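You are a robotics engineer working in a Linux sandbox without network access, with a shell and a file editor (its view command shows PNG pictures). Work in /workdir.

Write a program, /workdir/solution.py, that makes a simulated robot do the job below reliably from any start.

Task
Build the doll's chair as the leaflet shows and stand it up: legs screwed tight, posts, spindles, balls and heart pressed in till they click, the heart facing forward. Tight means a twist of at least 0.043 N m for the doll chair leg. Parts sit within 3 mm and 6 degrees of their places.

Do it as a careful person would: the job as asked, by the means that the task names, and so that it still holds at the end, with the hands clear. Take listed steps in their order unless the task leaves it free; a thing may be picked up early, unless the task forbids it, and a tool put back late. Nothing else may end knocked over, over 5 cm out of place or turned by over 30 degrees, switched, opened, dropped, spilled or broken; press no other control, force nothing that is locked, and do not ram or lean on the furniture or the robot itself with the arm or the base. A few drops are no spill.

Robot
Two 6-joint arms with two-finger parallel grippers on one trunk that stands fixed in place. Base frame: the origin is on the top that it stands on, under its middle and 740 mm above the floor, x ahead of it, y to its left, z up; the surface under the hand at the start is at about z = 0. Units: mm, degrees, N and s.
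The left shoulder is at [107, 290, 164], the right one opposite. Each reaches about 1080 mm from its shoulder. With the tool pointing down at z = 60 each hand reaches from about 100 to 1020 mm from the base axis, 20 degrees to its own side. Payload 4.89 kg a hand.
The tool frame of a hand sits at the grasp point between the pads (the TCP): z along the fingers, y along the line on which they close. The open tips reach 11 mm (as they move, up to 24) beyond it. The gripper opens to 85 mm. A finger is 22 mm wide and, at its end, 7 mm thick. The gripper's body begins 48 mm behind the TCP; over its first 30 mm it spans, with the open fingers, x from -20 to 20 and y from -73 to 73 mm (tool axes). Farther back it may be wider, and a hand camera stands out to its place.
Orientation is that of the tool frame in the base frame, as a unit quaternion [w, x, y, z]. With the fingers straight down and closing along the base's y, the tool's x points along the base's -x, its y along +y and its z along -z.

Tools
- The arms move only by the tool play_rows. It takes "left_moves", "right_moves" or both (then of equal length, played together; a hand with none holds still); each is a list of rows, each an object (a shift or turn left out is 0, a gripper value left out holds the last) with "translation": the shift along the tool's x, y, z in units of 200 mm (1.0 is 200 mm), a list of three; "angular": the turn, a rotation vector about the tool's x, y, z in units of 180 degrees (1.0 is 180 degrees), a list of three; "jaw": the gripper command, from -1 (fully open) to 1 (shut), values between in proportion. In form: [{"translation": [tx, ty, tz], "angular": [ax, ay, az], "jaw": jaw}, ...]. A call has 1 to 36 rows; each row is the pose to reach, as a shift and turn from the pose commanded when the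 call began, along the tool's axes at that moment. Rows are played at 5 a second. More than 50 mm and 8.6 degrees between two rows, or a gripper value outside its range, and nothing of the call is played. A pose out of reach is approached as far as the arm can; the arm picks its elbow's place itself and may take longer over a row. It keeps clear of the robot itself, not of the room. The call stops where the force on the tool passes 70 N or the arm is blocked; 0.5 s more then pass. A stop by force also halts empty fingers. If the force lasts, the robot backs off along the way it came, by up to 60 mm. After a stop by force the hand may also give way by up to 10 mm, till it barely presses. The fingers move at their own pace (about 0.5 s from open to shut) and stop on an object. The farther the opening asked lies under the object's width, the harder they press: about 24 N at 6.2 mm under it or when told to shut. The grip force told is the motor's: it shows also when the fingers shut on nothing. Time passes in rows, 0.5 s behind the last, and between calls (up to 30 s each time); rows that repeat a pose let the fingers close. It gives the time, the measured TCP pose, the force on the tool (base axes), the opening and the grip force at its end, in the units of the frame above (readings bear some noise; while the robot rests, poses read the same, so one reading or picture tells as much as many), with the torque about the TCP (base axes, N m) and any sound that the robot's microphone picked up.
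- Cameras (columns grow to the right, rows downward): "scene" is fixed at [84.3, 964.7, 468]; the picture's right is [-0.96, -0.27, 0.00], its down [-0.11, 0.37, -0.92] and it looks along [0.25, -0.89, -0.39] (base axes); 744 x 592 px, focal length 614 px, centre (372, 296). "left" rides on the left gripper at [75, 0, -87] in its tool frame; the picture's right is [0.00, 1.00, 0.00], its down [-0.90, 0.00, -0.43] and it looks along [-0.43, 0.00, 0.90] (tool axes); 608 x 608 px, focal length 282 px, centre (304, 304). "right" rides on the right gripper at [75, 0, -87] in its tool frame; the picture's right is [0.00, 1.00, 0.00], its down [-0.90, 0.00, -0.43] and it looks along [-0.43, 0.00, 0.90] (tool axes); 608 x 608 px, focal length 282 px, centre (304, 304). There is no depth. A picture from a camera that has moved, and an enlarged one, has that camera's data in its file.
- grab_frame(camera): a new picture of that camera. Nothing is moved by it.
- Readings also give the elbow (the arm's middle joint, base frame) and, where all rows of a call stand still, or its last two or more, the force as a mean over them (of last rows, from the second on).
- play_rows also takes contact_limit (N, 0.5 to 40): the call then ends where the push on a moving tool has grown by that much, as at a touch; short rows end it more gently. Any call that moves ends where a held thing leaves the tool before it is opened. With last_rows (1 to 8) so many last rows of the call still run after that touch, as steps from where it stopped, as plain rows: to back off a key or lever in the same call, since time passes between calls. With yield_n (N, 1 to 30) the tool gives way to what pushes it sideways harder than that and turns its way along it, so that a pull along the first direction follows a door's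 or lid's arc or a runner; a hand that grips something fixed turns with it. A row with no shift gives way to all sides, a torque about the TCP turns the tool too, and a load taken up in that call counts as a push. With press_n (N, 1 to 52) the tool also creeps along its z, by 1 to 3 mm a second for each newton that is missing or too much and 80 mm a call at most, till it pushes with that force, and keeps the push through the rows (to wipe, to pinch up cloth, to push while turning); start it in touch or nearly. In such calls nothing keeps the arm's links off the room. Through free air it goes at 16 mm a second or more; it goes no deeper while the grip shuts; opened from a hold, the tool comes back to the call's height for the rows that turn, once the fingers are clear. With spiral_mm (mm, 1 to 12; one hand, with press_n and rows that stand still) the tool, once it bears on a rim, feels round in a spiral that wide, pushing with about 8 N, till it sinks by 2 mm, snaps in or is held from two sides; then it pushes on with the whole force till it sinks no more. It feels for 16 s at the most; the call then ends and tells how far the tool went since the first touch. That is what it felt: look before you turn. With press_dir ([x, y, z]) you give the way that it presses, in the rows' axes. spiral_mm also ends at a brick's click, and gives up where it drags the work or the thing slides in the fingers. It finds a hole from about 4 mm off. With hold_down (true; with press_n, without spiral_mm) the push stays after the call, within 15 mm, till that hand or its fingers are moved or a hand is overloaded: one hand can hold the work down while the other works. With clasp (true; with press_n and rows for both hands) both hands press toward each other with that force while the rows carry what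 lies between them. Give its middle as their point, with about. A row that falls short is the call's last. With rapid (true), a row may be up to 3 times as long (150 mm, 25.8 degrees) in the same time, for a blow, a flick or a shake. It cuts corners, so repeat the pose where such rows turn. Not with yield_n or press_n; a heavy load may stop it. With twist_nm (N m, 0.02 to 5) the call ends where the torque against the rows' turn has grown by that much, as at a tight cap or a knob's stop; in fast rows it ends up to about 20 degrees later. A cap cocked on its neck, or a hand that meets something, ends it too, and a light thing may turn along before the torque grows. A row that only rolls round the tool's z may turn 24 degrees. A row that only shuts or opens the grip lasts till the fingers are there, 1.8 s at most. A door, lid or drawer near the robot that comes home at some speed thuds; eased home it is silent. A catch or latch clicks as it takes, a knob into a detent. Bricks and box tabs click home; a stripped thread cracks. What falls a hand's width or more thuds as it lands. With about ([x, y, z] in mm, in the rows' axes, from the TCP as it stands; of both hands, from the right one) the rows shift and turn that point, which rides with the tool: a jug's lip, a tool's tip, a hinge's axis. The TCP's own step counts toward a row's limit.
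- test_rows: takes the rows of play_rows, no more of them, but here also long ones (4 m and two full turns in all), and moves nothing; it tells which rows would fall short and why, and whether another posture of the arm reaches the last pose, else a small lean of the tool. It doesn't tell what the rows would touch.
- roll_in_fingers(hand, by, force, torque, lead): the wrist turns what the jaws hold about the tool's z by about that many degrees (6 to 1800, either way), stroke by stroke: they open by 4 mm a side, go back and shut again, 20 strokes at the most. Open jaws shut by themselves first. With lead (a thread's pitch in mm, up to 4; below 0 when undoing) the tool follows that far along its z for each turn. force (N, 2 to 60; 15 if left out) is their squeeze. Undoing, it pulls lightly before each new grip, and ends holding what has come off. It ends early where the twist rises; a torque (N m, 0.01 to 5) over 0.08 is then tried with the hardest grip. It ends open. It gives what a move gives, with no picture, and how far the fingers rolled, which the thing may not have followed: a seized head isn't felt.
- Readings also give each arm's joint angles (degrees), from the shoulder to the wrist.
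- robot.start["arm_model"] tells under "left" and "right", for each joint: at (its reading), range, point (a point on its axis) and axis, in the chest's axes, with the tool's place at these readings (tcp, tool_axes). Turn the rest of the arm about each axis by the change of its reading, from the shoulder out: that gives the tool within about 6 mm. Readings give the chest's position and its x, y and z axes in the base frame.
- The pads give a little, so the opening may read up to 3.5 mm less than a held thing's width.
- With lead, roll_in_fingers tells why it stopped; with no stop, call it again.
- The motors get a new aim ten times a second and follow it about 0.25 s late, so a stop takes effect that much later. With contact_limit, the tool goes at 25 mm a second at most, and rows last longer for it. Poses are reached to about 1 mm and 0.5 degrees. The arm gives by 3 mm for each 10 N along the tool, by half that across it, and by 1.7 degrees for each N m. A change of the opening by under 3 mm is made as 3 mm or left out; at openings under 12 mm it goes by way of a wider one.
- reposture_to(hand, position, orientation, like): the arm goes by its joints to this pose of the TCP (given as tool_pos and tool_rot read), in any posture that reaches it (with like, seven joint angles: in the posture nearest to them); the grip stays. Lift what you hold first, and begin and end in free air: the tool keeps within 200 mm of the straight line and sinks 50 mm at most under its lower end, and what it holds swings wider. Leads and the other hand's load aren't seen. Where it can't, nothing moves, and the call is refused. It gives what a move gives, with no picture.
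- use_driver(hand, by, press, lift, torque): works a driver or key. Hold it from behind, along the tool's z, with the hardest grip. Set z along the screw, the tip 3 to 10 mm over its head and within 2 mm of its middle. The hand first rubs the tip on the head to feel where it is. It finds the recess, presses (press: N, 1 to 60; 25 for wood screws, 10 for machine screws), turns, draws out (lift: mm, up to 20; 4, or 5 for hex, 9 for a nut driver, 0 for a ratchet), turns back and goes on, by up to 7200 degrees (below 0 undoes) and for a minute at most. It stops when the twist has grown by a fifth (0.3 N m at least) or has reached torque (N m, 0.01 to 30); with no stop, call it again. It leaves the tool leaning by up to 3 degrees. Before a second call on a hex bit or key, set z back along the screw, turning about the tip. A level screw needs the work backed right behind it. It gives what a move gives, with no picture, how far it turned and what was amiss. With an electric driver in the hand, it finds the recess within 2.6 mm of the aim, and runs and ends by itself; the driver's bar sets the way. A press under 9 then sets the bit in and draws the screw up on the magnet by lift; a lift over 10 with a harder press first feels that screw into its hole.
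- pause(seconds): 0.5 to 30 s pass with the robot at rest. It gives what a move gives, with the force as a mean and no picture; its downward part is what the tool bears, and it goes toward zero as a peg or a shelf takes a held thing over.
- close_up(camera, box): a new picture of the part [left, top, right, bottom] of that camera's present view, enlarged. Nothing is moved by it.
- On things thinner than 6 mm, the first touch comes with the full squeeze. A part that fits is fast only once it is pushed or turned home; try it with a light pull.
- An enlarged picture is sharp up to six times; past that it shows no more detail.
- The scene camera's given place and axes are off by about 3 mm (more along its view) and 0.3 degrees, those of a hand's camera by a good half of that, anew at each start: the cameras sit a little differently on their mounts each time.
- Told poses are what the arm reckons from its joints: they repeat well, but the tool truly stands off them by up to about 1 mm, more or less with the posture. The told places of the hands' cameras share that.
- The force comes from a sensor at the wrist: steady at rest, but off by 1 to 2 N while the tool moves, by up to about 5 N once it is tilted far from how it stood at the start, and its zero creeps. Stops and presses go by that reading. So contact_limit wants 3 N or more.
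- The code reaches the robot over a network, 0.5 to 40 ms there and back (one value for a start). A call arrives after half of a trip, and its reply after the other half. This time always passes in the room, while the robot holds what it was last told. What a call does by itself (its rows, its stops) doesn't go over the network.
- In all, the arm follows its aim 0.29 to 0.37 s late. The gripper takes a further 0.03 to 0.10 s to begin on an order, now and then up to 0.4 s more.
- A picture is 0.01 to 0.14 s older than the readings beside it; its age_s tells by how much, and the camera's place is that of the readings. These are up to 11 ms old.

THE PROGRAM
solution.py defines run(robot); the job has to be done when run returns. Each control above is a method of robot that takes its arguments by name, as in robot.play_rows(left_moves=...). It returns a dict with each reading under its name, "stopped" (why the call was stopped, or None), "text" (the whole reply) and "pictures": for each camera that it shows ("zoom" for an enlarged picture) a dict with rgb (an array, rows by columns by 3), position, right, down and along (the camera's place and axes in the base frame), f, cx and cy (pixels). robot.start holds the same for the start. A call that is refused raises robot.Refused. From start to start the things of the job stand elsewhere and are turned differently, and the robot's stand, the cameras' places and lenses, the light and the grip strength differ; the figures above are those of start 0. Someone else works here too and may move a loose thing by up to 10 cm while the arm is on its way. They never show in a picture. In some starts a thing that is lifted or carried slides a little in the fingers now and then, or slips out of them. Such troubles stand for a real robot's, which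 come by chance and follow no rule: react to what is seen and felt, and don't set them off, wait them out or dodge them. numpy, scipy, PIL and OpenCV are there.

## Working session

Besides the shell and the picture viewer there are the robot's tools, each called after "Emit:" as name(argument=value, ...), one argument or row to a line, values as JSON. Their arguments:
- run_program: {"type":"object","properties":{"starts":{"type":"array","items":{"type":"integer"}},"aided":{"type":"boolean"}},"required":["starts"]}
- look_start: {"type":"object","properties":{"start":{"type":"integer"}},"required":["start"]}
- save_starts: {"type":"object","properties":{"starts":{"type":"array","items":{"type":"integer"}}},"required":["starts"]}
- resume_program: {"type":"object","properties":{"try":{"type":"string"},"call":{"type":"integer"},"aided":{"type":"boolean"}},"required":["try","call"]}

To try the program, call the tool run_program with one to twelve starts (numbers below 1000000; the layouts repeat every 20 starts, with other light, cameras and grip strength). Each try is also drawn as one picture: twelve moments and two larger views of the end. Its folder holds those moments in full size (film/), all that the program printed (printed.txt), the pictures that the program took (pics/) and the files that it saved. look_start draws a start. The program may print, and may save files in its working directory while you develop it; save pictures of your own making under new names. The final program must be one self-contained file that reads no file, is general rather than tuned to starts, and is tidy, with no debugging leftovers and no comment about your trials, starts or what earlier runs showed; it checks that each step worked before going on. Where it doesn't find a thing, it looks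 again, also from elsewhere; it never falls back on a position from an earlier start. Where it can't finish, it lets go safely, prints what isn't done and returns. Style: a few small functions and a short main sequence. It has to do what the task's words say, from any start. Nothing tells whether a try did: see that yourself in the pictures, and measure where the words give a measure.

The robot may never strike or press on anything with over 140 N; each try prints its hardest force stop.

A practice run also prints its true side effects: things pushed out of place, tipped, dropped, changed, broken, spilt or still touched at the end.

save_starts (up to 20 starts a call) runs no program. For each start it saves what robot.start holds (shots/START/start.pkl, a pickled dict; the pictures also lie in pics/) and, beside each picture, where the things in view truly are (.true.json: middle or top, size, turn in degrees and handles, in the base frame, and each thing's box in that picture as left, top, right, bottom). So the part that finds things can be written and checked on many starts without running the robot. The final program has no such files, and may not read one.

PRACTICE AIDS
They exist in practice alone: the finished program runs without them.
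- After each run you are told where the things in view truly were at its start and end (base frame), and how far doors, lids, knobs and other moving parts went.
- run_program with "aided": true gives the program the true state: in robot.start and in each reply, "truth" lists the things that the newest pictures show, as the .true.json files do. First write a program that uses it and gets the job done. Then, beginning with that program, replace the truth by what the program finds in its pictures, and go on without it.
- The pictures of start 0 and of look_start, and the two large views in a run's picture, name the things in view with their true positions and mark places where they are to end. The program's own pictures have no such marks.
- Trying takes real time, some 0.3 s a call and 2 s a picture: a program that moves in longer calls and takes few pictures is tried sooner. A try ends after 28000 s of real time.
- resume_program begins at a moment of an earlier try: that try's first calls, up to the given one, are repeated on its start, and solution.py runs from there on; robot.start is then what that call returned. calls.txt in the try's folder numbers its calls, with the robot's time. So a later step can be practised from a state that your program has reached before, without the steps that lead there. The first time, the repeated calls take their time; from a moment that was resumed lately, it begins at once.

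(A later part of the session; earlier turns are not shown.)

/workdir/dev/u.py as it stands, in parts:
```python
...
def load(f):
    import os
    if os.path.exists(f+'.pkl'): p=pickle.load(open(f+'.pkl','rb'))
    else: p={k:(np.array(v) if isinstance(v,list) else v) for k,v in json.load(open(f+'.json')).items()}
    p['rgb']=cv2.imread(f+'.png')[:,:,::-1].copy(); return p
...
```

```bash
cd /workdir; ls; ls dev runs src; cat dev/core1.py
```

```text
dev
pics
runs
shots
solution.py
src
start0
dev:
__pycache__
aid1.py
core1.py
k1.py
layouts.png
layouts.py
lib0.py
m.jpg
m2.jpg
mont.py
u.py

runs:
002_start1
003_start9
004_start9
005_start9
006_start9
007_start9
008_start9
009_start9
010_start9
011_start9
012_start9
013_start9
014_start9
015_start0
015_start12
015_start13
015_start15
015_start19
015_start3
015_start4
015_start5

src:
import numpy as np, cv2, pickle, time
from scipy.spatial.transform import Rotation
DOWN = np.diag([-1.0, 1.0, -1.0])
UP = np.array([0.0, 0.0, 1.0])
def turn(axis, degrees): return Rotation.from_euler(axis, degrees, degrees=True).as_matrix()
def rotvec(R): return Rotation.from_matrix(R).as_rotvec(degrees=True)
def rotmat(v): return Rotation.from_rotvec(v, degrees=True).as_matrix()
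def heading(v): return float(np.degrees(np.arctan2(v[1], v[0])))
def at(p, z): return np.array([p[0], p[1], z], float)
norm = np.linalg.norm

class Chain:
    JOINTS = [0, 1, 3, 4, 5, 6]
    def __init__(self, model, chest):
        self.home, self.range, self.points, self.axes = (np.array(model[k], float)[self.JOINTS] for k in ("at", "range", "point", "axis"))
        self.points += chest
        self.axes /= norm(self.axes, axis=1, keepdims=True)
        self.tcp, self.tool = np.add(model["tcp"], chest), np.array(model["tool_axes"]).T
    def forward(self, q):
        R, t, points, axes = np.eye(3), np.zeros(3), [], []
        for p, a, M in zip(self.points, self.axes, rotmat(self.axes * (q - self.home)[:, None])):
            points.append(R @ p + t); axes.append(R @ a)
            R, t = R @ M, t + R @ (p - M @ p)
        return R @ self.tcp + t, R @ self.tool, np.array(points), np.array(axes)
    def solve(self, p, R, q):
        q = np.array(q, float)
        for _ in range(40):
            p0, R0, points, axes = self.forward(q)
            error = np.r_[(p - p0) / 300, np.radians(rotvec(R @ R0.T))]
            if np.abs(error).max() < 1e-3: return q
            J = np.c_[np.cross(axes, p0 - points) / 300, axes].T
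            step = np.linalg.solve(J.T @ J + 1e-4 * np.eye(6), J.T @ error)
            q += np.degrees(step * min(1, 0.5 / np.abs(step).max()))
        return None

def between(p0, R0, p1, R1, wind=0, step=45, swing_step=8, roll_step=8):
    D = R0.T @ R1
    axis = np.cross(UP, D[:, 2])
    swing = axis / max(norm(axis), 1e-9) * np.degrees(np.arctan2(norm(axis), D[2, 2]))
    roll = heading((rotmat(-swing) @ D)[:, 0]) + wind
    n = int(np.ceil(max(1, norm(p1 - p0) / step, np.hypot(norm(swing) / swing_step, roll / roll_step))))
    return [(p0 + (p1 - p0) * t, R0 @ rotmat(swing * t) @ turn("z", roll * t)) for t in np.arange(1, n + 1) / n]

class Rig:
    def __init__(self, robot, model=None):
        self.robot, self.state = robot, robot.start
        self.left, self.right = Arm(self, "left"), Arm(self, "right")
    def call(self, name, **k):
        r = getattr(self.robot, name)(**k)
        if "left_tool_pos" in r: self.state = r
        self.reply = r
        return r

class Arm:
    def __init__(self, rig, name):
        self.rig, self.name = rig, name
        self.chain = Chain(rig.state["arm_model"][name], rig.state["chest position"])
        self.aim = self.R
    def read(self, key): return np.array(self.rig.state[f"{self.name}_{key}"], float)
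    p = property(lambda s: s.read("tool_pos"))
    R = property(lambda s: Rotation.from_quat(s.read("tool_rot"), scalar_first=True).as_matrix())
    q = property(lambda s: s.read("joint angles")[Chain.JOINTS])
    width = property(lambda s: float(s.read("grip_width")))
    def rows(self, poses, p0, width=None):
        rows = [{"translation": (self.aim.T @ (p - p0) / 200).tolist(), "angular": (rotvec(self.aim.T @ R) / 180).tolist()} for p, R in poses]
        if width is not None: rows[0]["jaw"] = float(1 - 2 * width / 85)
        return rows
    def play(self, poses, width=None, **k):
        p0 = self.p
        for i in range(0, len(poses), 36):
            part = poses[i:i + 36]
            r = self.rig.call("play_rows", **{self.name + "_moves": self.rows(part, p0, width)}, **k)
            p0, self.aim = part[-1]
            if r["stopped"] or "out of reach" in r["text"]:
                off = rotvec(self.aim.T @ self.R)
                if norm(off) > 1:
                    rolled = self.aim @ turn("z", heading((self.aim.T @ self.R)[:, 0]))
                    self.aim = rolled if norm(rotvec(rolled.T @ self.R)) < 1.5 else self.R
                break
        return r
    def path(self, p, R, **k):
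        q = self.q
        for pose in between(self.p, self.aim, p, R, step=200, swing_step=40, roll_step=60):
            q = self.chain.solve(*pose, q)
            if q is None: raise RuntimeError("unreachable")
        sense = np.sign(self.chain.axes[5] @ self.chain.tool[:, 2])
        wind = -360 * sense * np.round(q[5] / 360)
        return between(self.p, self.aim, p, R, wind, **k)
    def move(self, p, R=None, width=None, step=45, hold=1, **k):
        poses = self.path(np.array(p, float), self.aim if R is None else R, step=step)
        r = self.play(poses + poses[-1:] * hold, width, **k)
        if "out of reach" in r["text"] or (r['stopped'] and not k): print('!!', self.brief())
        return r
    def settle(self, p, R=None, **k):
        self.move(p, R, hold=2, **k)
        for _ in range(3):
            e = p - self.p
            if np.abs(e).max() < 0.65: break
            self.move(self.p + np.round(e), hold=2)
    def still(self, n=4, **k): return self.play([(self.p, self.aim)] * n, **k)
    def jaw(self, width): return self.still(1, width=width)
    def roll(self, deg, step=22, hold=1, **k):
        n = int(np.ceil(abs(deg) / step))
        poses = [(self.p, self.aim @ turn("z", deg * i / n)) for i in range(1, n + 1)]
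        return self.play(poses + poses[-1:] * hold, **k)
    def brief(self):
        r = self.rig.state; h = self.name; R = self.R
        extra = [l for l in r['text'].split('\n') if not l.startswith(('left_', 'right_', 'chest', 'clock', 'left joints', 'right joints'))]
        return f"t={r['clock']} p={r[h+'_tool_pos']} z={np.round(R[:,2],3)} yaw={heading(-R[:,0]):.1f} F={r[h+'_ft_force']} T={r[h+'_torque']} w={r[h+'_grip_width']} g={r[h+'_grasp_force']} " + ' | '.join(extra)
    def shot(self, name, P=None, half=50):
        if P is None: pic = self.rig.call('grab_frame', camera=self.name)['pictures'][self.name]
        else:
            d = self.R.T @ (np.array(P, float) - self.p) - [75, 0, -87]
            z = d @ [-0.43, 0, 0.903]; u = 304 + 282.3 * d[1] / z; v = 304 + 282.3 * (d @ [-0.903, 0, -0.43]) / z
            u, v = (int(np.clip(a, half, 608 - half)) for a in (u, v))
            pic = self.rig.call('close_up', camera=self.name, box=[u - half, v - half, u + half, v + half])['pictures']['zoom']
        cv2.imwrite(name + '.png', pic['rgb'][:, :, ::-1])
        pickle.dump({**{k: v for k, v in pic.items() if k != 'rgb'}, 'p': self.p, 'R': self.R, 'aim': self.aim, 'w': self.width, 'truth': self.rig.reply.get('truth')}, open(name + '.pkl', 'wb'))
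        return pic
def truth(rig, name, fresh=True):
    if fresh: rig.call('close_up', camera='scene', box=[0, 0, 744, 592])
    return [t for t in rig.reply['truth'] if name in t['name']]
def tb(rig, *names, fresh=True): return '; '.join(f"{t['name'].split()[-1]} {[int(c) for c in t['centre']]} y{t['yaw']:.0f} t{t['tilt']}" for t in truth(rig, '', fresh) if any(n in t['name'] for n in names))
```

```bash
cd /workdir; cat dev/aid1.py; cat dev/u.py; tail -n 80 solution.py
```

```text
PECKS=sorted([(i,j) for i in range(-3,4) for j in range(-3,4)],key=lambda d:np.hypot(*d))
def peck(a,target,depth,n=21):
    for d in PECKS[:n]:
        t=target+[*d,0]
        a.settle(t+[0,0,2])
        a.move(a.p-[0,0,depth+3],step=2,contact_limit=3,hold=0); print('  peck',d,np.round(a.p-target,1),a.read('ft_force'))
        if a.p[2]<target[2]-depth+1: return True
        a.move(at(a.p,target[2]+2),hold=0)
def legs_stage(rig):
    a=rig.left; legs=truth(rig,'leg')
    for i,(u,v) in enumerate(((-55,-30),(-55,48),(55,-30),(55,48))):
        L=np.array(legs[i]['centre'])
        a.move(at(a.p,250)); a.move(at(L,250),DOWN,width=36)
        a.move(at(L,150)); a.settle(at(L,104))
        a.jaw(0); a.move(at(L,130),step=10); a.move(at(L,250))
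        seat=truth(rig,'seat')[0]; hole=at(seat['centre'],18)+turn('z',seat['yaw'])@[u,v,0]
        R=turn('z',120)@DOWN
        a.move(at(hole,250),R); a.move(hole+[0,0,94+6])
        assert peck(a,hole+[0,0,94],4.5)
        a.still(4,press_n=6); axis=a.p
        for k in range(8):
            r=a.roll(a.q[5]+170,step=22 if k<4 else 10,press_n=6,twist_nm=0.06); print('roll',a.brief()[:170])
            if r['stopped']:
                a.roll(25,step=4,hold=2,press_n=10); print('tight',a.brief())
                if a.read('torque')[2]>0.07: break
            a.move(axis,width=28); a.roll(a.q[5]-170); a.settle(axis); a.jaw(0)
        a.jaw(32); print(tb(rig,'leg','seat'))
    a.move(at(a.p,250))
def joint_path(a,q1,n=None):
    q0=a.q; n=int(np.abs(q1-q0).sum()/3)+1
    P=[a.chain.forward(q0+(q1-q0)*t)[:2] for t in np.arange(1,n+1)/n]
    out=[];last=(a.p,a.aim)
    for i,ps in enumerate(P):
        if i==n-1 or norm(P[i+1][0]-last[0])>42 or norm(rotvec(last[1].T@P[i+1][1]))>7.8: out.append(ps);last=ps
    return out
def flip_stage(rig,phi=-115):
    L,Rr=rig.left,rig.right
    seat=truth(rig,'seat')[0]; c=np.array(seat['centre']); M=turn('z',seat['yaw'])
    z=turn('z',phi)[:,0]; Rg=np.c_[np.cross(UP,z),UP,z]; H=190
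    q=L.chain.solve(at(c,H+60)-z*150,Rg,[0,0,130,40,30,90]); print(q)
    L.move([450,330,300],DOWN)
    L.play(joint_path(L,q)); L.move(at(c,H)-z*150,Rg,width=50); print(L.brief())
    leg=c+M@[-55,-30,0]; d=c-leg
    R=turn('z',heading(d)-90)@DOWN
    Rr.move(at(leg,300),R,width=36); Rr.move(at(leg,150)); Rr.settle(at(leg,100)); Rr.jaw(0); print(Rr.brief())
    Rr.move(at(leg,130),step=5); print(Rr.brief(),tb(rig,'seat','leg'))
    Rr.move(at(leg,100+H-9),step=20); print(Rr.brief(),tb(rig,'seat'))
    T=turn('z',phi+180-seat['yaw'])
    Rr.move(at(c-T@d,100+H-9),T@R,step=10); print(Rr.brief(),tb(rig,'seat','leg'))
    L.shot('l0'); Rr.shot('r0')
    seat=truth(rig,'seat')[0]
    L.move(np.array(seat['centre'])-z*62,step=10,contact_limit=4); print(L.brief())
    L.shot('l1')
    L.jaw(0); print(L.brief()); print(Rr.brief())
    Rr.jaw(36); print(L.brief(),tb(rig,'seat'))
    Rr.move(Rr.p+[0,0,70],step=20); Rr.move([400,-330,380])
    L.roll(180,step=8); print(L.brief(),tb(rig,'seat','leg'))
    L.move(at(L.p,125),step=20); L.move(at(L.p,100),step=2,contact_limit=4); print(L.brief(),tb(rig,'seat','leg'))
    L.shot('l2')
    R=turn('z',phi+180)@DOWN
    Rr.move(at(c,380)-R[:,0]*10,R); Rr.move(at(Rr.p,240)); Rr.shot('r1'); Rr.shot('r2',at(c,118),130)
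import sys; sys.path.insert(0,'/workdir/dev')
import u
def rods_stage(rig,order):
    a=rig.right
    seat=truth(rig,'seat')[0]; c=np.array(seat['centre']); M=turn('z',seat['yaw'])
    R=M@DOWN
    row=at(c,118)+M@[0,56,0]
    H={5:np.array([328.2,-37.6,118])}
    posts=truth(rig,'post'); sp=truth(rig,'spindle',False)
    jobs=[(posts[0],0),(posts[1],6)]+[(sp[i],i+1) for i in range(5)]
    for j in order:
        t,k=jobs[j]
        P=np.array(t['centre']); gz=128
        a.move(at(a.p,400)); a.move(at(P,400),turn('z',150)@DOWN,width=28); a.move(at(P,190)); a.settle(at(P,gz)); a.jaw(0)
        a.move(at(P,gz+20),step=10); a.move(at(P,400)); a.move(at(H[k],400),R); a.move(H[k]+[0,0,gz-10+6],step=30)
        a.shot(f'p{j}',H[k],50); print(a.brief(),[x for x in truth(rig,t['name'],False) if x['centre'][2]>100][-1])
        ok=peck(a,H[k]+[0,0,gz-10],3.5)
        for f in (6,12,18,24,30):
            r=a.still(4,press_n=f); print(f,a.brief())
            if 'snap' in r['text']: break
        print(tb(rig,t['name']))
        a.still(3,press_n=1)
        a.jaw(22); print(a.brief())
    a.move(at(a.p,400))

def rail_stage(rig):
    a=rig.right
    seat=truth(rig,'seat')[0]; M=turn('z',63.6); rail=truth(rig,'rail',False)[0]
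    P=np.array(rail['centre']); R=turn('z',rail['yaw']+180)@DOWN
    a.move(at(P,400),R,width=32); a.move(at(P,100)); a.shot('rail0',P,150); a.move(at(P,50),step=20); a.settle(at(P,27)); a.jaw(0); print(a.brief())
    a.move(at(P,50),step=10); a.move(at(P,330)); a.shot('rail1'); print(tb(rig,'rail'))
    row=np.array([346.9,-0.3,0])
    a.move(at(row,330),M@DOWN); a.settle(at(row,250+27+4)); a.shot('rail2'); rig.left.shot('rail2l');  print(tb(rig,'rail','post','spindle'))
    a.move(at(row,255),step=1,contact_limit=3,hold=0); print(a.brief())
    for f in (6,12,15,18):
        r=a.still(5,press_n=f); print(f,a.brief(),tb(rig,'rail'))
    a.shot('rail3');rig.left.shot('rail3l')
def small_stage(rig):
    a=rig.right; L=rig.left
    a.still(3,press_n=1); a.jaw(30); a.move(at(a.p,400)); a.move([400,-330,400],DOWN)
    for tilt in (0,10,20):
      out=[]
      for yaw in range(-165,180,30):
        p=np.array([194,-297,128.]); R=turn('y',tilt)@turn('z',yaw)@DOWN
        r=rig.call('test_rows',right_moves=a.rows([(at(p,300),turn('z',yaw/2)@DOWN),(at(p,300),R),(p,R)],a.p)); out.append((yaw,r['text'][:130]))
      print(tilt,out if tilt==0 else [(y,t[:30]) for y,t in out])
    L.jaw(45); L.move(L.p-L.aim[:,2]*70,step=15); L.move(L.p+[0,0,200])
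    q=L.chain.solve(np.array([450,300,400.]),DOWN,[0,0,100,100,90,0]); L.play(joint_path(L,q)); L.move([450,300,400],DOWN)
    a=L
    rail=truth(rig,'rail')[0]; M=turn('z',rail['yaw']); c=at(rail['centre'],266)
    balls=truth(rig,'ball',False); heart=truth(rig,'heart',False)[0]
    for t,off,gz in ((balls[0],63,31),(balls[1],-63,31),(heart,0,40)):
        P=np.array(t['centre']); R=turn('z',-160 if off else t['yaw']+180)@DOWN
        a.move(at(a.p,380)); a.move(at(P,380),R,width=32); a.move(at(P,80)); a.shot(f's{off}',P,50); a.settle(at(P,gz),step=10); a.jaw(0); print(a.brief())
        a.move(at(P,60),step=10); a.move(at(P,380)); hole=c+M[:,0]*off
        a.move(at(hole,380),M@DOWN); a.settle(hole+[0,0,gz+4]); a.shot(f't{off}',hole,70); print(tb(rig,t['name'],'rail'))
        a.move(hole+[0,0,gz-7],step=1,contact_limit=3,hold=0); print('touch',np.round(a.p-hole,1),a.read('ft_force'))
        for f in (4,8,12,16,20):
            r=a.still(4,press_n=f); print(f,a.brief(),tb(rig,'rail'))
            if 'snap' in r['text']: break
        a.still(3,press_n=1); a.jaw(32); print(tb(rig,t['name'],'rail','seat'))
    a.move(at(a.p,380))
import pickle,cv2,numpy as np,json
def load(f):
    import os
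    if os.path.exists(f+'.pkl'): p=pickle.load(open(f+'.pkl','rb'))
    else: p={k:(np.array(v) if isinstance(v,list) else v) for k,v in json.load(open(f+'.json')).items()}
    p['rgb']=cv2.imread(f+'.png')[:,:,::-1].copy(); return p
def ray(p,u,v): return p['along']+p['right']*(u-p['cx'])/p['f']+p['down']*(v-p['cy'])/p['f']
def hit(p,u,v,z):
    d=ray(p,u,v); return p['position']+d*(z-p['position'][2])/d[2]
def proj(p,P):
    d=np.array(P,float)-p['position']; z=d@p['along']
    return np.stack([p['cx']+p['f']*(d@p['right'])/z,p['cy']+p['f']*(d@p['down'])/z],-1)
def plane(p,o,a,b,ra,rb,res):
    A=np.arange(ra[0],ra[1],res);Bb=np.arange(rb[0],rb[1],res)
    P=np.array(o,float)+A[None,:,None]*np.array(a,float)+Bb[:,None,None]*np.array(b,float)
    uv=(proj(p,P)-0.5).astype(np.float32)
    return cv2.remap(p['rgb'],uv[...,0],uv[...,1],cv2.INTER_LINEAR)
def grid(im,ra,rb,res,step=10,sg=1):
    im=im.copy()
    for a in range(int(np.ceil(ra[0]/step))*step,int(ra[1]),step):
        x=int((a-ra[0])/res); cv2.line(im,(x,0),(x,8),(0,255,0)); cv2.putText(im,str(a),(x,20),0,0.35,(0,255,0))
        for b in range(int(np.ceil(rb[0]/step))*step,int(rb[1]),step): cv2.circle(im,(x,int((b-rb[0])/res)),1,(0,255,255),-1)
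    for b in range(int(np.ceil(rb[0]/step))*step,int(rb[1]),step):
        y=int((b-rb[0])/res); cv2.line(im,(0,y),(8,y),(0,255,0)); cv2.putText(im,str(sg*b),(10,y+4),0,0.35,(0,255,0))
    return im
def darks(p,c,z,half=110,res=0.1,lo=15,hi=150):
    im=plane(p,[c[0],c[1],z],[1,0,0],[0,1,0],(-half,half),(-half,half),res).astype(np.float32)
    b=cv2.GaussianBlur(im[...,2],(0,0),1); bg=cv2.resize(cv2.medianBlur(cv2.resize(b,None,fx=.1,fy=.1,interpolation=cv2.INTER_AREA).astype(np.uint8),19),b.shape[::-1])
    n,l,st,cen=cv2.connectedComponentsWithStats((b<0.68*bg).astype(np.uint8))
    return [(np.array([c[0]-half+x*res,c[1]-half+y*res,z]),2*np.sqrt(s[4]/np.pi)*res) for (x,y),s in zip(cen,st) if lo<s[4]*res*res<hi and abs(s[2]-s[3])<0.15*s[2] and s[4]>0.7*s[2]*s[3]]
                if norm(off) > 1:
                    rolled = self.aim @ turn("z", heading((self.aim.T @ self.R)[:, 0]))
                    self.aim = rolled if norm(rotvec(rolled.T @ self.R)) < 1.5 else self.R
                break
        return r
    def path(self, p, R, **k):
        q = self.q
        for pose in between(self.p, self.aim, p, R, step=200, swing_step=40, roll_step=60):
            q = self.chain.solve(*pose, q)
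            if q is None: raise RuntimeError("unreachable")
        sense = np.sign(self.chain.axes[5] @ self.chain.tool[:, 2])
        wind = -360 * sense * np.round(q[5] / 360)
        return between(self.p, self.aim, p, R, wind, **k)
    def move(self, p, R=None, width=None, step=45, hold=1, **k):
        poses = self.path(np.array(p, float), self.aim if R is None else R, step=step)
        r = self.play(poses + poses[-1:] * hold, width, **k)
        if "out of reach" in r["text"] or (r['stopped'] and not k): print('!!', self.brief())
        return r
    def settle(self, p, R=None, **k):
        self.move(p, R, hold=2, **k)
        for _ in range(3):
            e = p - self.p
            if np.abs(e).max() < 0.65: break
            self.move(self.p + np.round(e), hold=2)
    def still(self, n=4, **k): return self.play([(self.p, self.aim)] * n, **k)
    def jaw(self, width): return self.still(1, width=width)
    def roll(self, deg, step=22, hold=1, **k):
        n = int(np.ceil(abs(deg) / step))
        poses = [(self.p, self.aim @ turn("z", deg * i / n)) for i in range(1, n + 1)]
        return self.play(poses + poses[-1:] * hold, **k)
    def brief(self):
        r = self.rig.state; h = self.name; R = self.R
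        extra = [l for l in r['text'].split('\n') if not l.startswith(('left_', 'right_', 'chest', 'clock', 'left joints', 'right joints'))]
        return f"t={r['clock']} p={r[h+'_tool_pos']} z={np.round(R[:,2],3)} yaw={heading(-R[:,0]):.1f} F={r[h+'_ft_force']} T={r[h+'_torque']} w={r[h+'_grip_width']} g={r[h+'_grasp_force']} " + ' | '.join(extra)
    def shot(self, name, P=None, half=50):
        if P is None: pic = self.rig.call('grab_frame', camera=self.name)['pictures'][self.name]
        else:
            d = self.R.T @ (np.array(P, float) - self.p) - [75, 0, -87]
            z = d @ [-0.43, 0, 0.903]; u = 304 + 282.3 * d[1] / z; v = 304 + 282.3 * (d @ [-0.903, 0, -0.43]) / z
            u, v = (int(np.clip(a, half, 608 - half)) for a in (u, v))
            pic = self.rig.call('close_up', camera=self.name, box=[u - half, v - half, u + half, v + half])['pictures']['zoom']
        cv2.imwrite(name + '.png', pic['rgb'][:, :, ::-1])
        pickle.dump({**{k: v for k, v in pic.items() if k != 'rgb'}, 'p': self.p, 'R': self.R, 'aim': self.aim, 'w': self.width, 'truth': self.rig.reply.get('truth')}, open(name + '.pkl', 'wb'))
        return pic
def truth(rig, name, fresh=True):
    if fresh: rig.call('close_up', camera='scene', box=[0, 0, 744, 592])
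    return [t for t in rig.reply['truth'] if name in t['name']]
def tb(rig, *names, fresh=True): return '; '.join(f"{t['name'].split()[-1]} {[int(c) for c in t['centre']]} y{t['yaw']:.0f} t{t['tilt']}" for t in truth(rig, '', fresh) if any(n in t['name'] for n in names))
def joint_path(a,q1):
    q0=a.q; n=int(np.abs(q1-q0).sum()/1.5)+1
    P=[a.chain.forward(q0+(q1-q0)*t)[:2] for t in np.arange(1,n+1)/n]
    out=[];last=(a.p,a.aim)
    for i,ps in enumerate(P):
        if i==n-1 or norm(P[i+1][0]-last[0])>44 or norm(rotvec(last[1].T@P[i+1][1]))>7.9: out.append(ps);last=ps
    return out
def fly(a,p,R):
    p=np.array(p,float)
    q=a.chain.solve(p,DOWN,[0,0,100,100,90,0]); q=a.chain.solve(p,R,q); q[5]=(q[5]+180)%360-180
    if abs(q[5])>172: return False
    r=a.play(joint_path(a,q)+[(p,R)]*3)
    if r['stopped'] or 'reach' in r['text']: print('!!',a.brief())
    return True
def box(a,name,b):
    pic=a.rig.call('close_up',camera=a.name,box=b)['pictures']['zoom']
    cv2.imwrite(name + '.png', pic['rgb'][:, :, ::-1])
    pickle.dump({**{k: v for k, v in pic.items() if k != 'rgb'},'hand':a.name, 'p': a.p, 'R': a.R,'q':a.q, 'truth': a.rig.reply.get('truth')}, open(name + '.pkl', 'wb'))
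def run(robot):
    rig=Rig(robot); park={'left':[330,620,430],'right':[330,-560,430]}
    for a in (rig.left,rig.right):
        a.move(at(a.p,430)); fly(a,park[a.name],DOWN)
    i=0
    for a,ps in ((rig.left,((375,520),(455,330),(365,170))),(rig.right,((455,-260),(365,-120),(455,20)))):
        for p in ps:
            fly(a,at(p,430),DOWN)
            box(a,f's{i}a',[0,0,338,338]); box(a,f's{i}b',[270,0,608,338]); i+=1
        c=truth(rig,'seat',False)[0]['centre']
        for k,(yaw,z) in enumerate(((-130,200),(-45,300),(0,200),(45,200),(130,300),(130,200))):
            R=turn('z',yaw)@DOWN
            if fly(a,at(c,z)-R[:,0]*(50 if k!=2 else 80),R): a.shot(f'c{a.name[0]}{k}',at(c,18),int(282*85/(z+69)))
        a.move(at(a.p,430)); fly(a,park[a.name],DOWN)
```

```bash
cd /workdir; ls runs/015_start0 runs/015_start0/film; cat runs/015_start0/calls.txt | head -60; cat runs/015_start0/printed.txt | head -40; python3 -c "
import pickle
s=pickle.load(open('shots/0/start.pkl','rb'))
import pprint
pprint.pprint(s['arm_model'],width=200)
print([k for k in s])
"; cat shots/0/pics/*scene.true.json | head -c 1500; ls shots/0 shots/0/pics
```

```text
runs/015_start0:
calls.txt
cl0.pkl
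cl0.png
cl1.pkl
cl1.png
cl2.pkl
cl2.png
cl3.pkl
cl3.png
cl4.pkl
cl4.png
cl5.pkl
cl5.png
cr1.pkl
cr1.png
cr2.pkl
cr2.png
cr3.pkl
cr3.png
cr4.pkl
cr4.png
cr5.pkl
cr5.png
film
film.png
pics
printed.txt
s0a.pkl
s0a.png
s0b.pkl
s0b.png
s1a.pkl
s1a.png
s1b.pkl
s1b.png
s2a.pkl
s2a.png
s2b.pkl
s2b.png
s3a.pkl
s3a.png
s3b.pkl
s3b.png
s4a.pkl
s4a.png
s4b.pkl
s4b.png
s5a.pkl
s5a.png
s5b.pkl
s5b.png
solution.py

runs/015_start0/film:
00_0s.png
01_6s.png
02_12s.png
03_22s.png
04_29s.png
05_35s.png
06_49s.png
07_54s.png
08_60s.png
09_66s.png
10_73s.png
11_73s.png
1 1.8 s play_rows
2 4.5 s play_rows
3 6.0 s play_rows
4 10.5 s play_rows
5 12.4 s play_rows
6 12.5 s close_up
7 12.5 s close_up
8 14.9 s play_rows
9 14.9 s close_up
10 14.9 s close_up
11 17.3 s play_rows
12 17.3 s close_up
13 17.4 s close_up
14 22.1 s play_rows
15 22.2 s close_up
16 25.9 s play_rows
17 25.9 s close_up
18 28.7 s play_rows
19 28.7 s close_up
20 31.3 s play_rows
21 31.3 s close_up
22 35.0 s play_rows
23 35.0 s close_up
24 37.0 s play_rows
25 37.0 s close_up
26 39.2 s play_rows
27 43.9 s play_rows
28 46.8 s play_rows
29 46.9 s close_up
30 46.9 s close_up
31 49.0 s play_rows
32 49.1 s close_up
33 49.1 s close_up
34 51.3 s play_rows
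35 51.3 s close_up
36 51.3 s close_up
37 54.1 s play_rows
38 54.1 s close_up
39 56.9 s play_rows
40 56.9 s close_up
41 59.6 s play_rows
42 59.6 s close_up
43 63.6 s play_rows
44 63.6 s close_up
45 65.6 s play_rows
46 65.6 s close_up
47 67.7 s play_rows
48 73.3 s play_rows
{'left': {'at': [-19.8, -1.13, 0.0, 102.81, 101.74, 90.01, -19.81],
          'axis': [[0.0, 0.0, -1.0], [-0.3387, 0.9409, 0.0], [0.0, 0.0, 0.0], [-0.3387, 0.9409, 0.0], [0.3387, -0.9409, 0.0], [0.9409, 0.3387, 0.0009], [-0.0008, -0.0004, 1.0]],
          'point': [[60.0, 420.0, 0.0], [106.7, 290.2, 0.0], [106.7, 290.2, 0.0], [54.5, 410.6, 425.0], [415.7, 540.6, 345.6], [458.7, 421.1, 345.6], [552.9, 455.0, 245.6]],
          'range': [[-170.0, 170.0], [-95.0, 112.0], [0.0, 0.0], [2.0, 164.0], [-66.0, 273.0], [-170.0, 170.0], [-175.0, 175.0]],
          'slides': [False, False, False, False, False, False, False],
          'tcp': [553.0, 455.1, 103.6],
          'tool_axes': [[-1.0, 0.0002, -0.0008], [0.0002, 1.0, 0.0004], [0.0008, 0.0004, -1.0]]},
 'right': {'at': [27.34, 19.45, 0.0, 73.04, 92.55, 90.01, 27.32],
           'axis': [[0.0, 0.0, 1.0], [-0.4592, 0.8883, 0.0], [0.0, 0.0, 0.0], [-0.4592, 0.8883, 0.0], [0.4592, -0.8883, 0.0], [-0.8883, -0.4592, -0.0009], [0.0009, 0.0002, -1.0]],
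           'point': [[60.0, -420.0, 0.0], [-3.4, -297.4, 0.0], [-3.4, -297.4, 0.0], [182.5, -348.8, 400.8], [530.4, -169.0, 383.7], [472.1, -56.1, 383.7], [561.0, -10.2, 283.8]],
           'range': [[-170.0, 170.0], [-95.0, 112.0], [0.0, 0.0], [2.0, 164.0], [-66.0, 273.0], [-170.0, 170.0], [-175.0, 175.0]],
           'slides': [False, False, False, False, False, False, False],
           'tcp': [561.1, -10.2, 141.7],
           'tool_axes': [[-1.0, -0.0002, -0.0009], [-0.0002, 1.0, 0.0002], [0.0009, 0.0002, -1.0]]}}
['stopped', 'text', 'clock', 'left_tool_pos', 'left_tool_rot', 'left_ft_force', 'left_torque', 'left_grip_width', 'left_grasp_force', 'left_joint angles', 'left_elbow', 'right_tool_pos', 'right_tool_rot', 'right_ft_force', 'right_torque', 'right_grip_width', 'right_grasp_force', 'right_joint angles', 'right_elbow', 'chest position', 'chest axes', 'pictures', 'arm_model']
{"time_s": 0.0, "things": [{"name": "doll chair seat", "centre": [283.0, 86.0, 9.0], "size": [152.0, 136.0, 18.0], "yaw": 98.0, "tilt": 180, "foot_top_z": [0.0, 18.0], "box": [356, 317, 447, 373]}, {"name": "chair top rail", "centre": [395.0, 41.0, 14.0], "size": [152.0, 16.0, 28.0], "yaw": -82.0, "tilt": 0, "foot_top_z": [0.0, 28.0], "box": [334, 297, 358, 349]}, {"name": "doll chair leg", "centre": [211.0, 329.0, 65.0], "size": [19.0, 19.0, 110.0], "yaw": -96.0, "tilt": 180, "foot_top_z": [10.0, 120.0], "box": [408, 354, 424, 432]}, {"name": "doll chair leg", "centre": [205.0, 269.0, 65.0], "size": [19.0, 19.0, 110.0], "yaw": -96.0, "tilt": 180, "foot_top_z": [10.0, 120.0], "box": [423, 334, 438, 407]}, {"name": "doll chair leg", "centre": [271.0, 323.0, 65.0], "size": [19.0, 19.0, 110.0], "yaw": -96.0, "tilt": 180, "foot_top_z": [10.0, 120.0], "box": [363, 345, 378, 421]}, {"name": "doll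 chair leg", "centre": [264.0, 263.0, 65.0], "size": [19.0, 19.0, 110.0], "yaw": -96.0, "tilt": 180, "foot_top_z": [10.0, 120.0], "box": [380, 326, 395, 398]}, {"name": "chair back post", "centre": [327.0, -76.0, 81.0], "size": [15.0, 15.0, 142.0], "yaw": 92.0, "tilt": 0, "foot_top_z": [10.0, 152.0], "box": [397, 230, 405, 299]}, {"name": "chair back post", "centre": [330.0, -166.0, 81.0], "size": [15.0, 15.0, 142.0], "yaw": 92.0, "tilt": 0, "foot_top_z": [10.0, 152.0], "box": [407, 217, 414, 282]}, {"name": "chair spindle", "centre": [329.0, -121.0, 79.0], "size": [11.0, 11.0, 138.0], "yawshots/0:
pics
start.pkl

shots/0/pics:
000_left.json
000_left.png
000_left.true.json
000_right.json
000_right.png
000_right.true.json
000_scene.json
000_scene.png
000_scene.true.json
```

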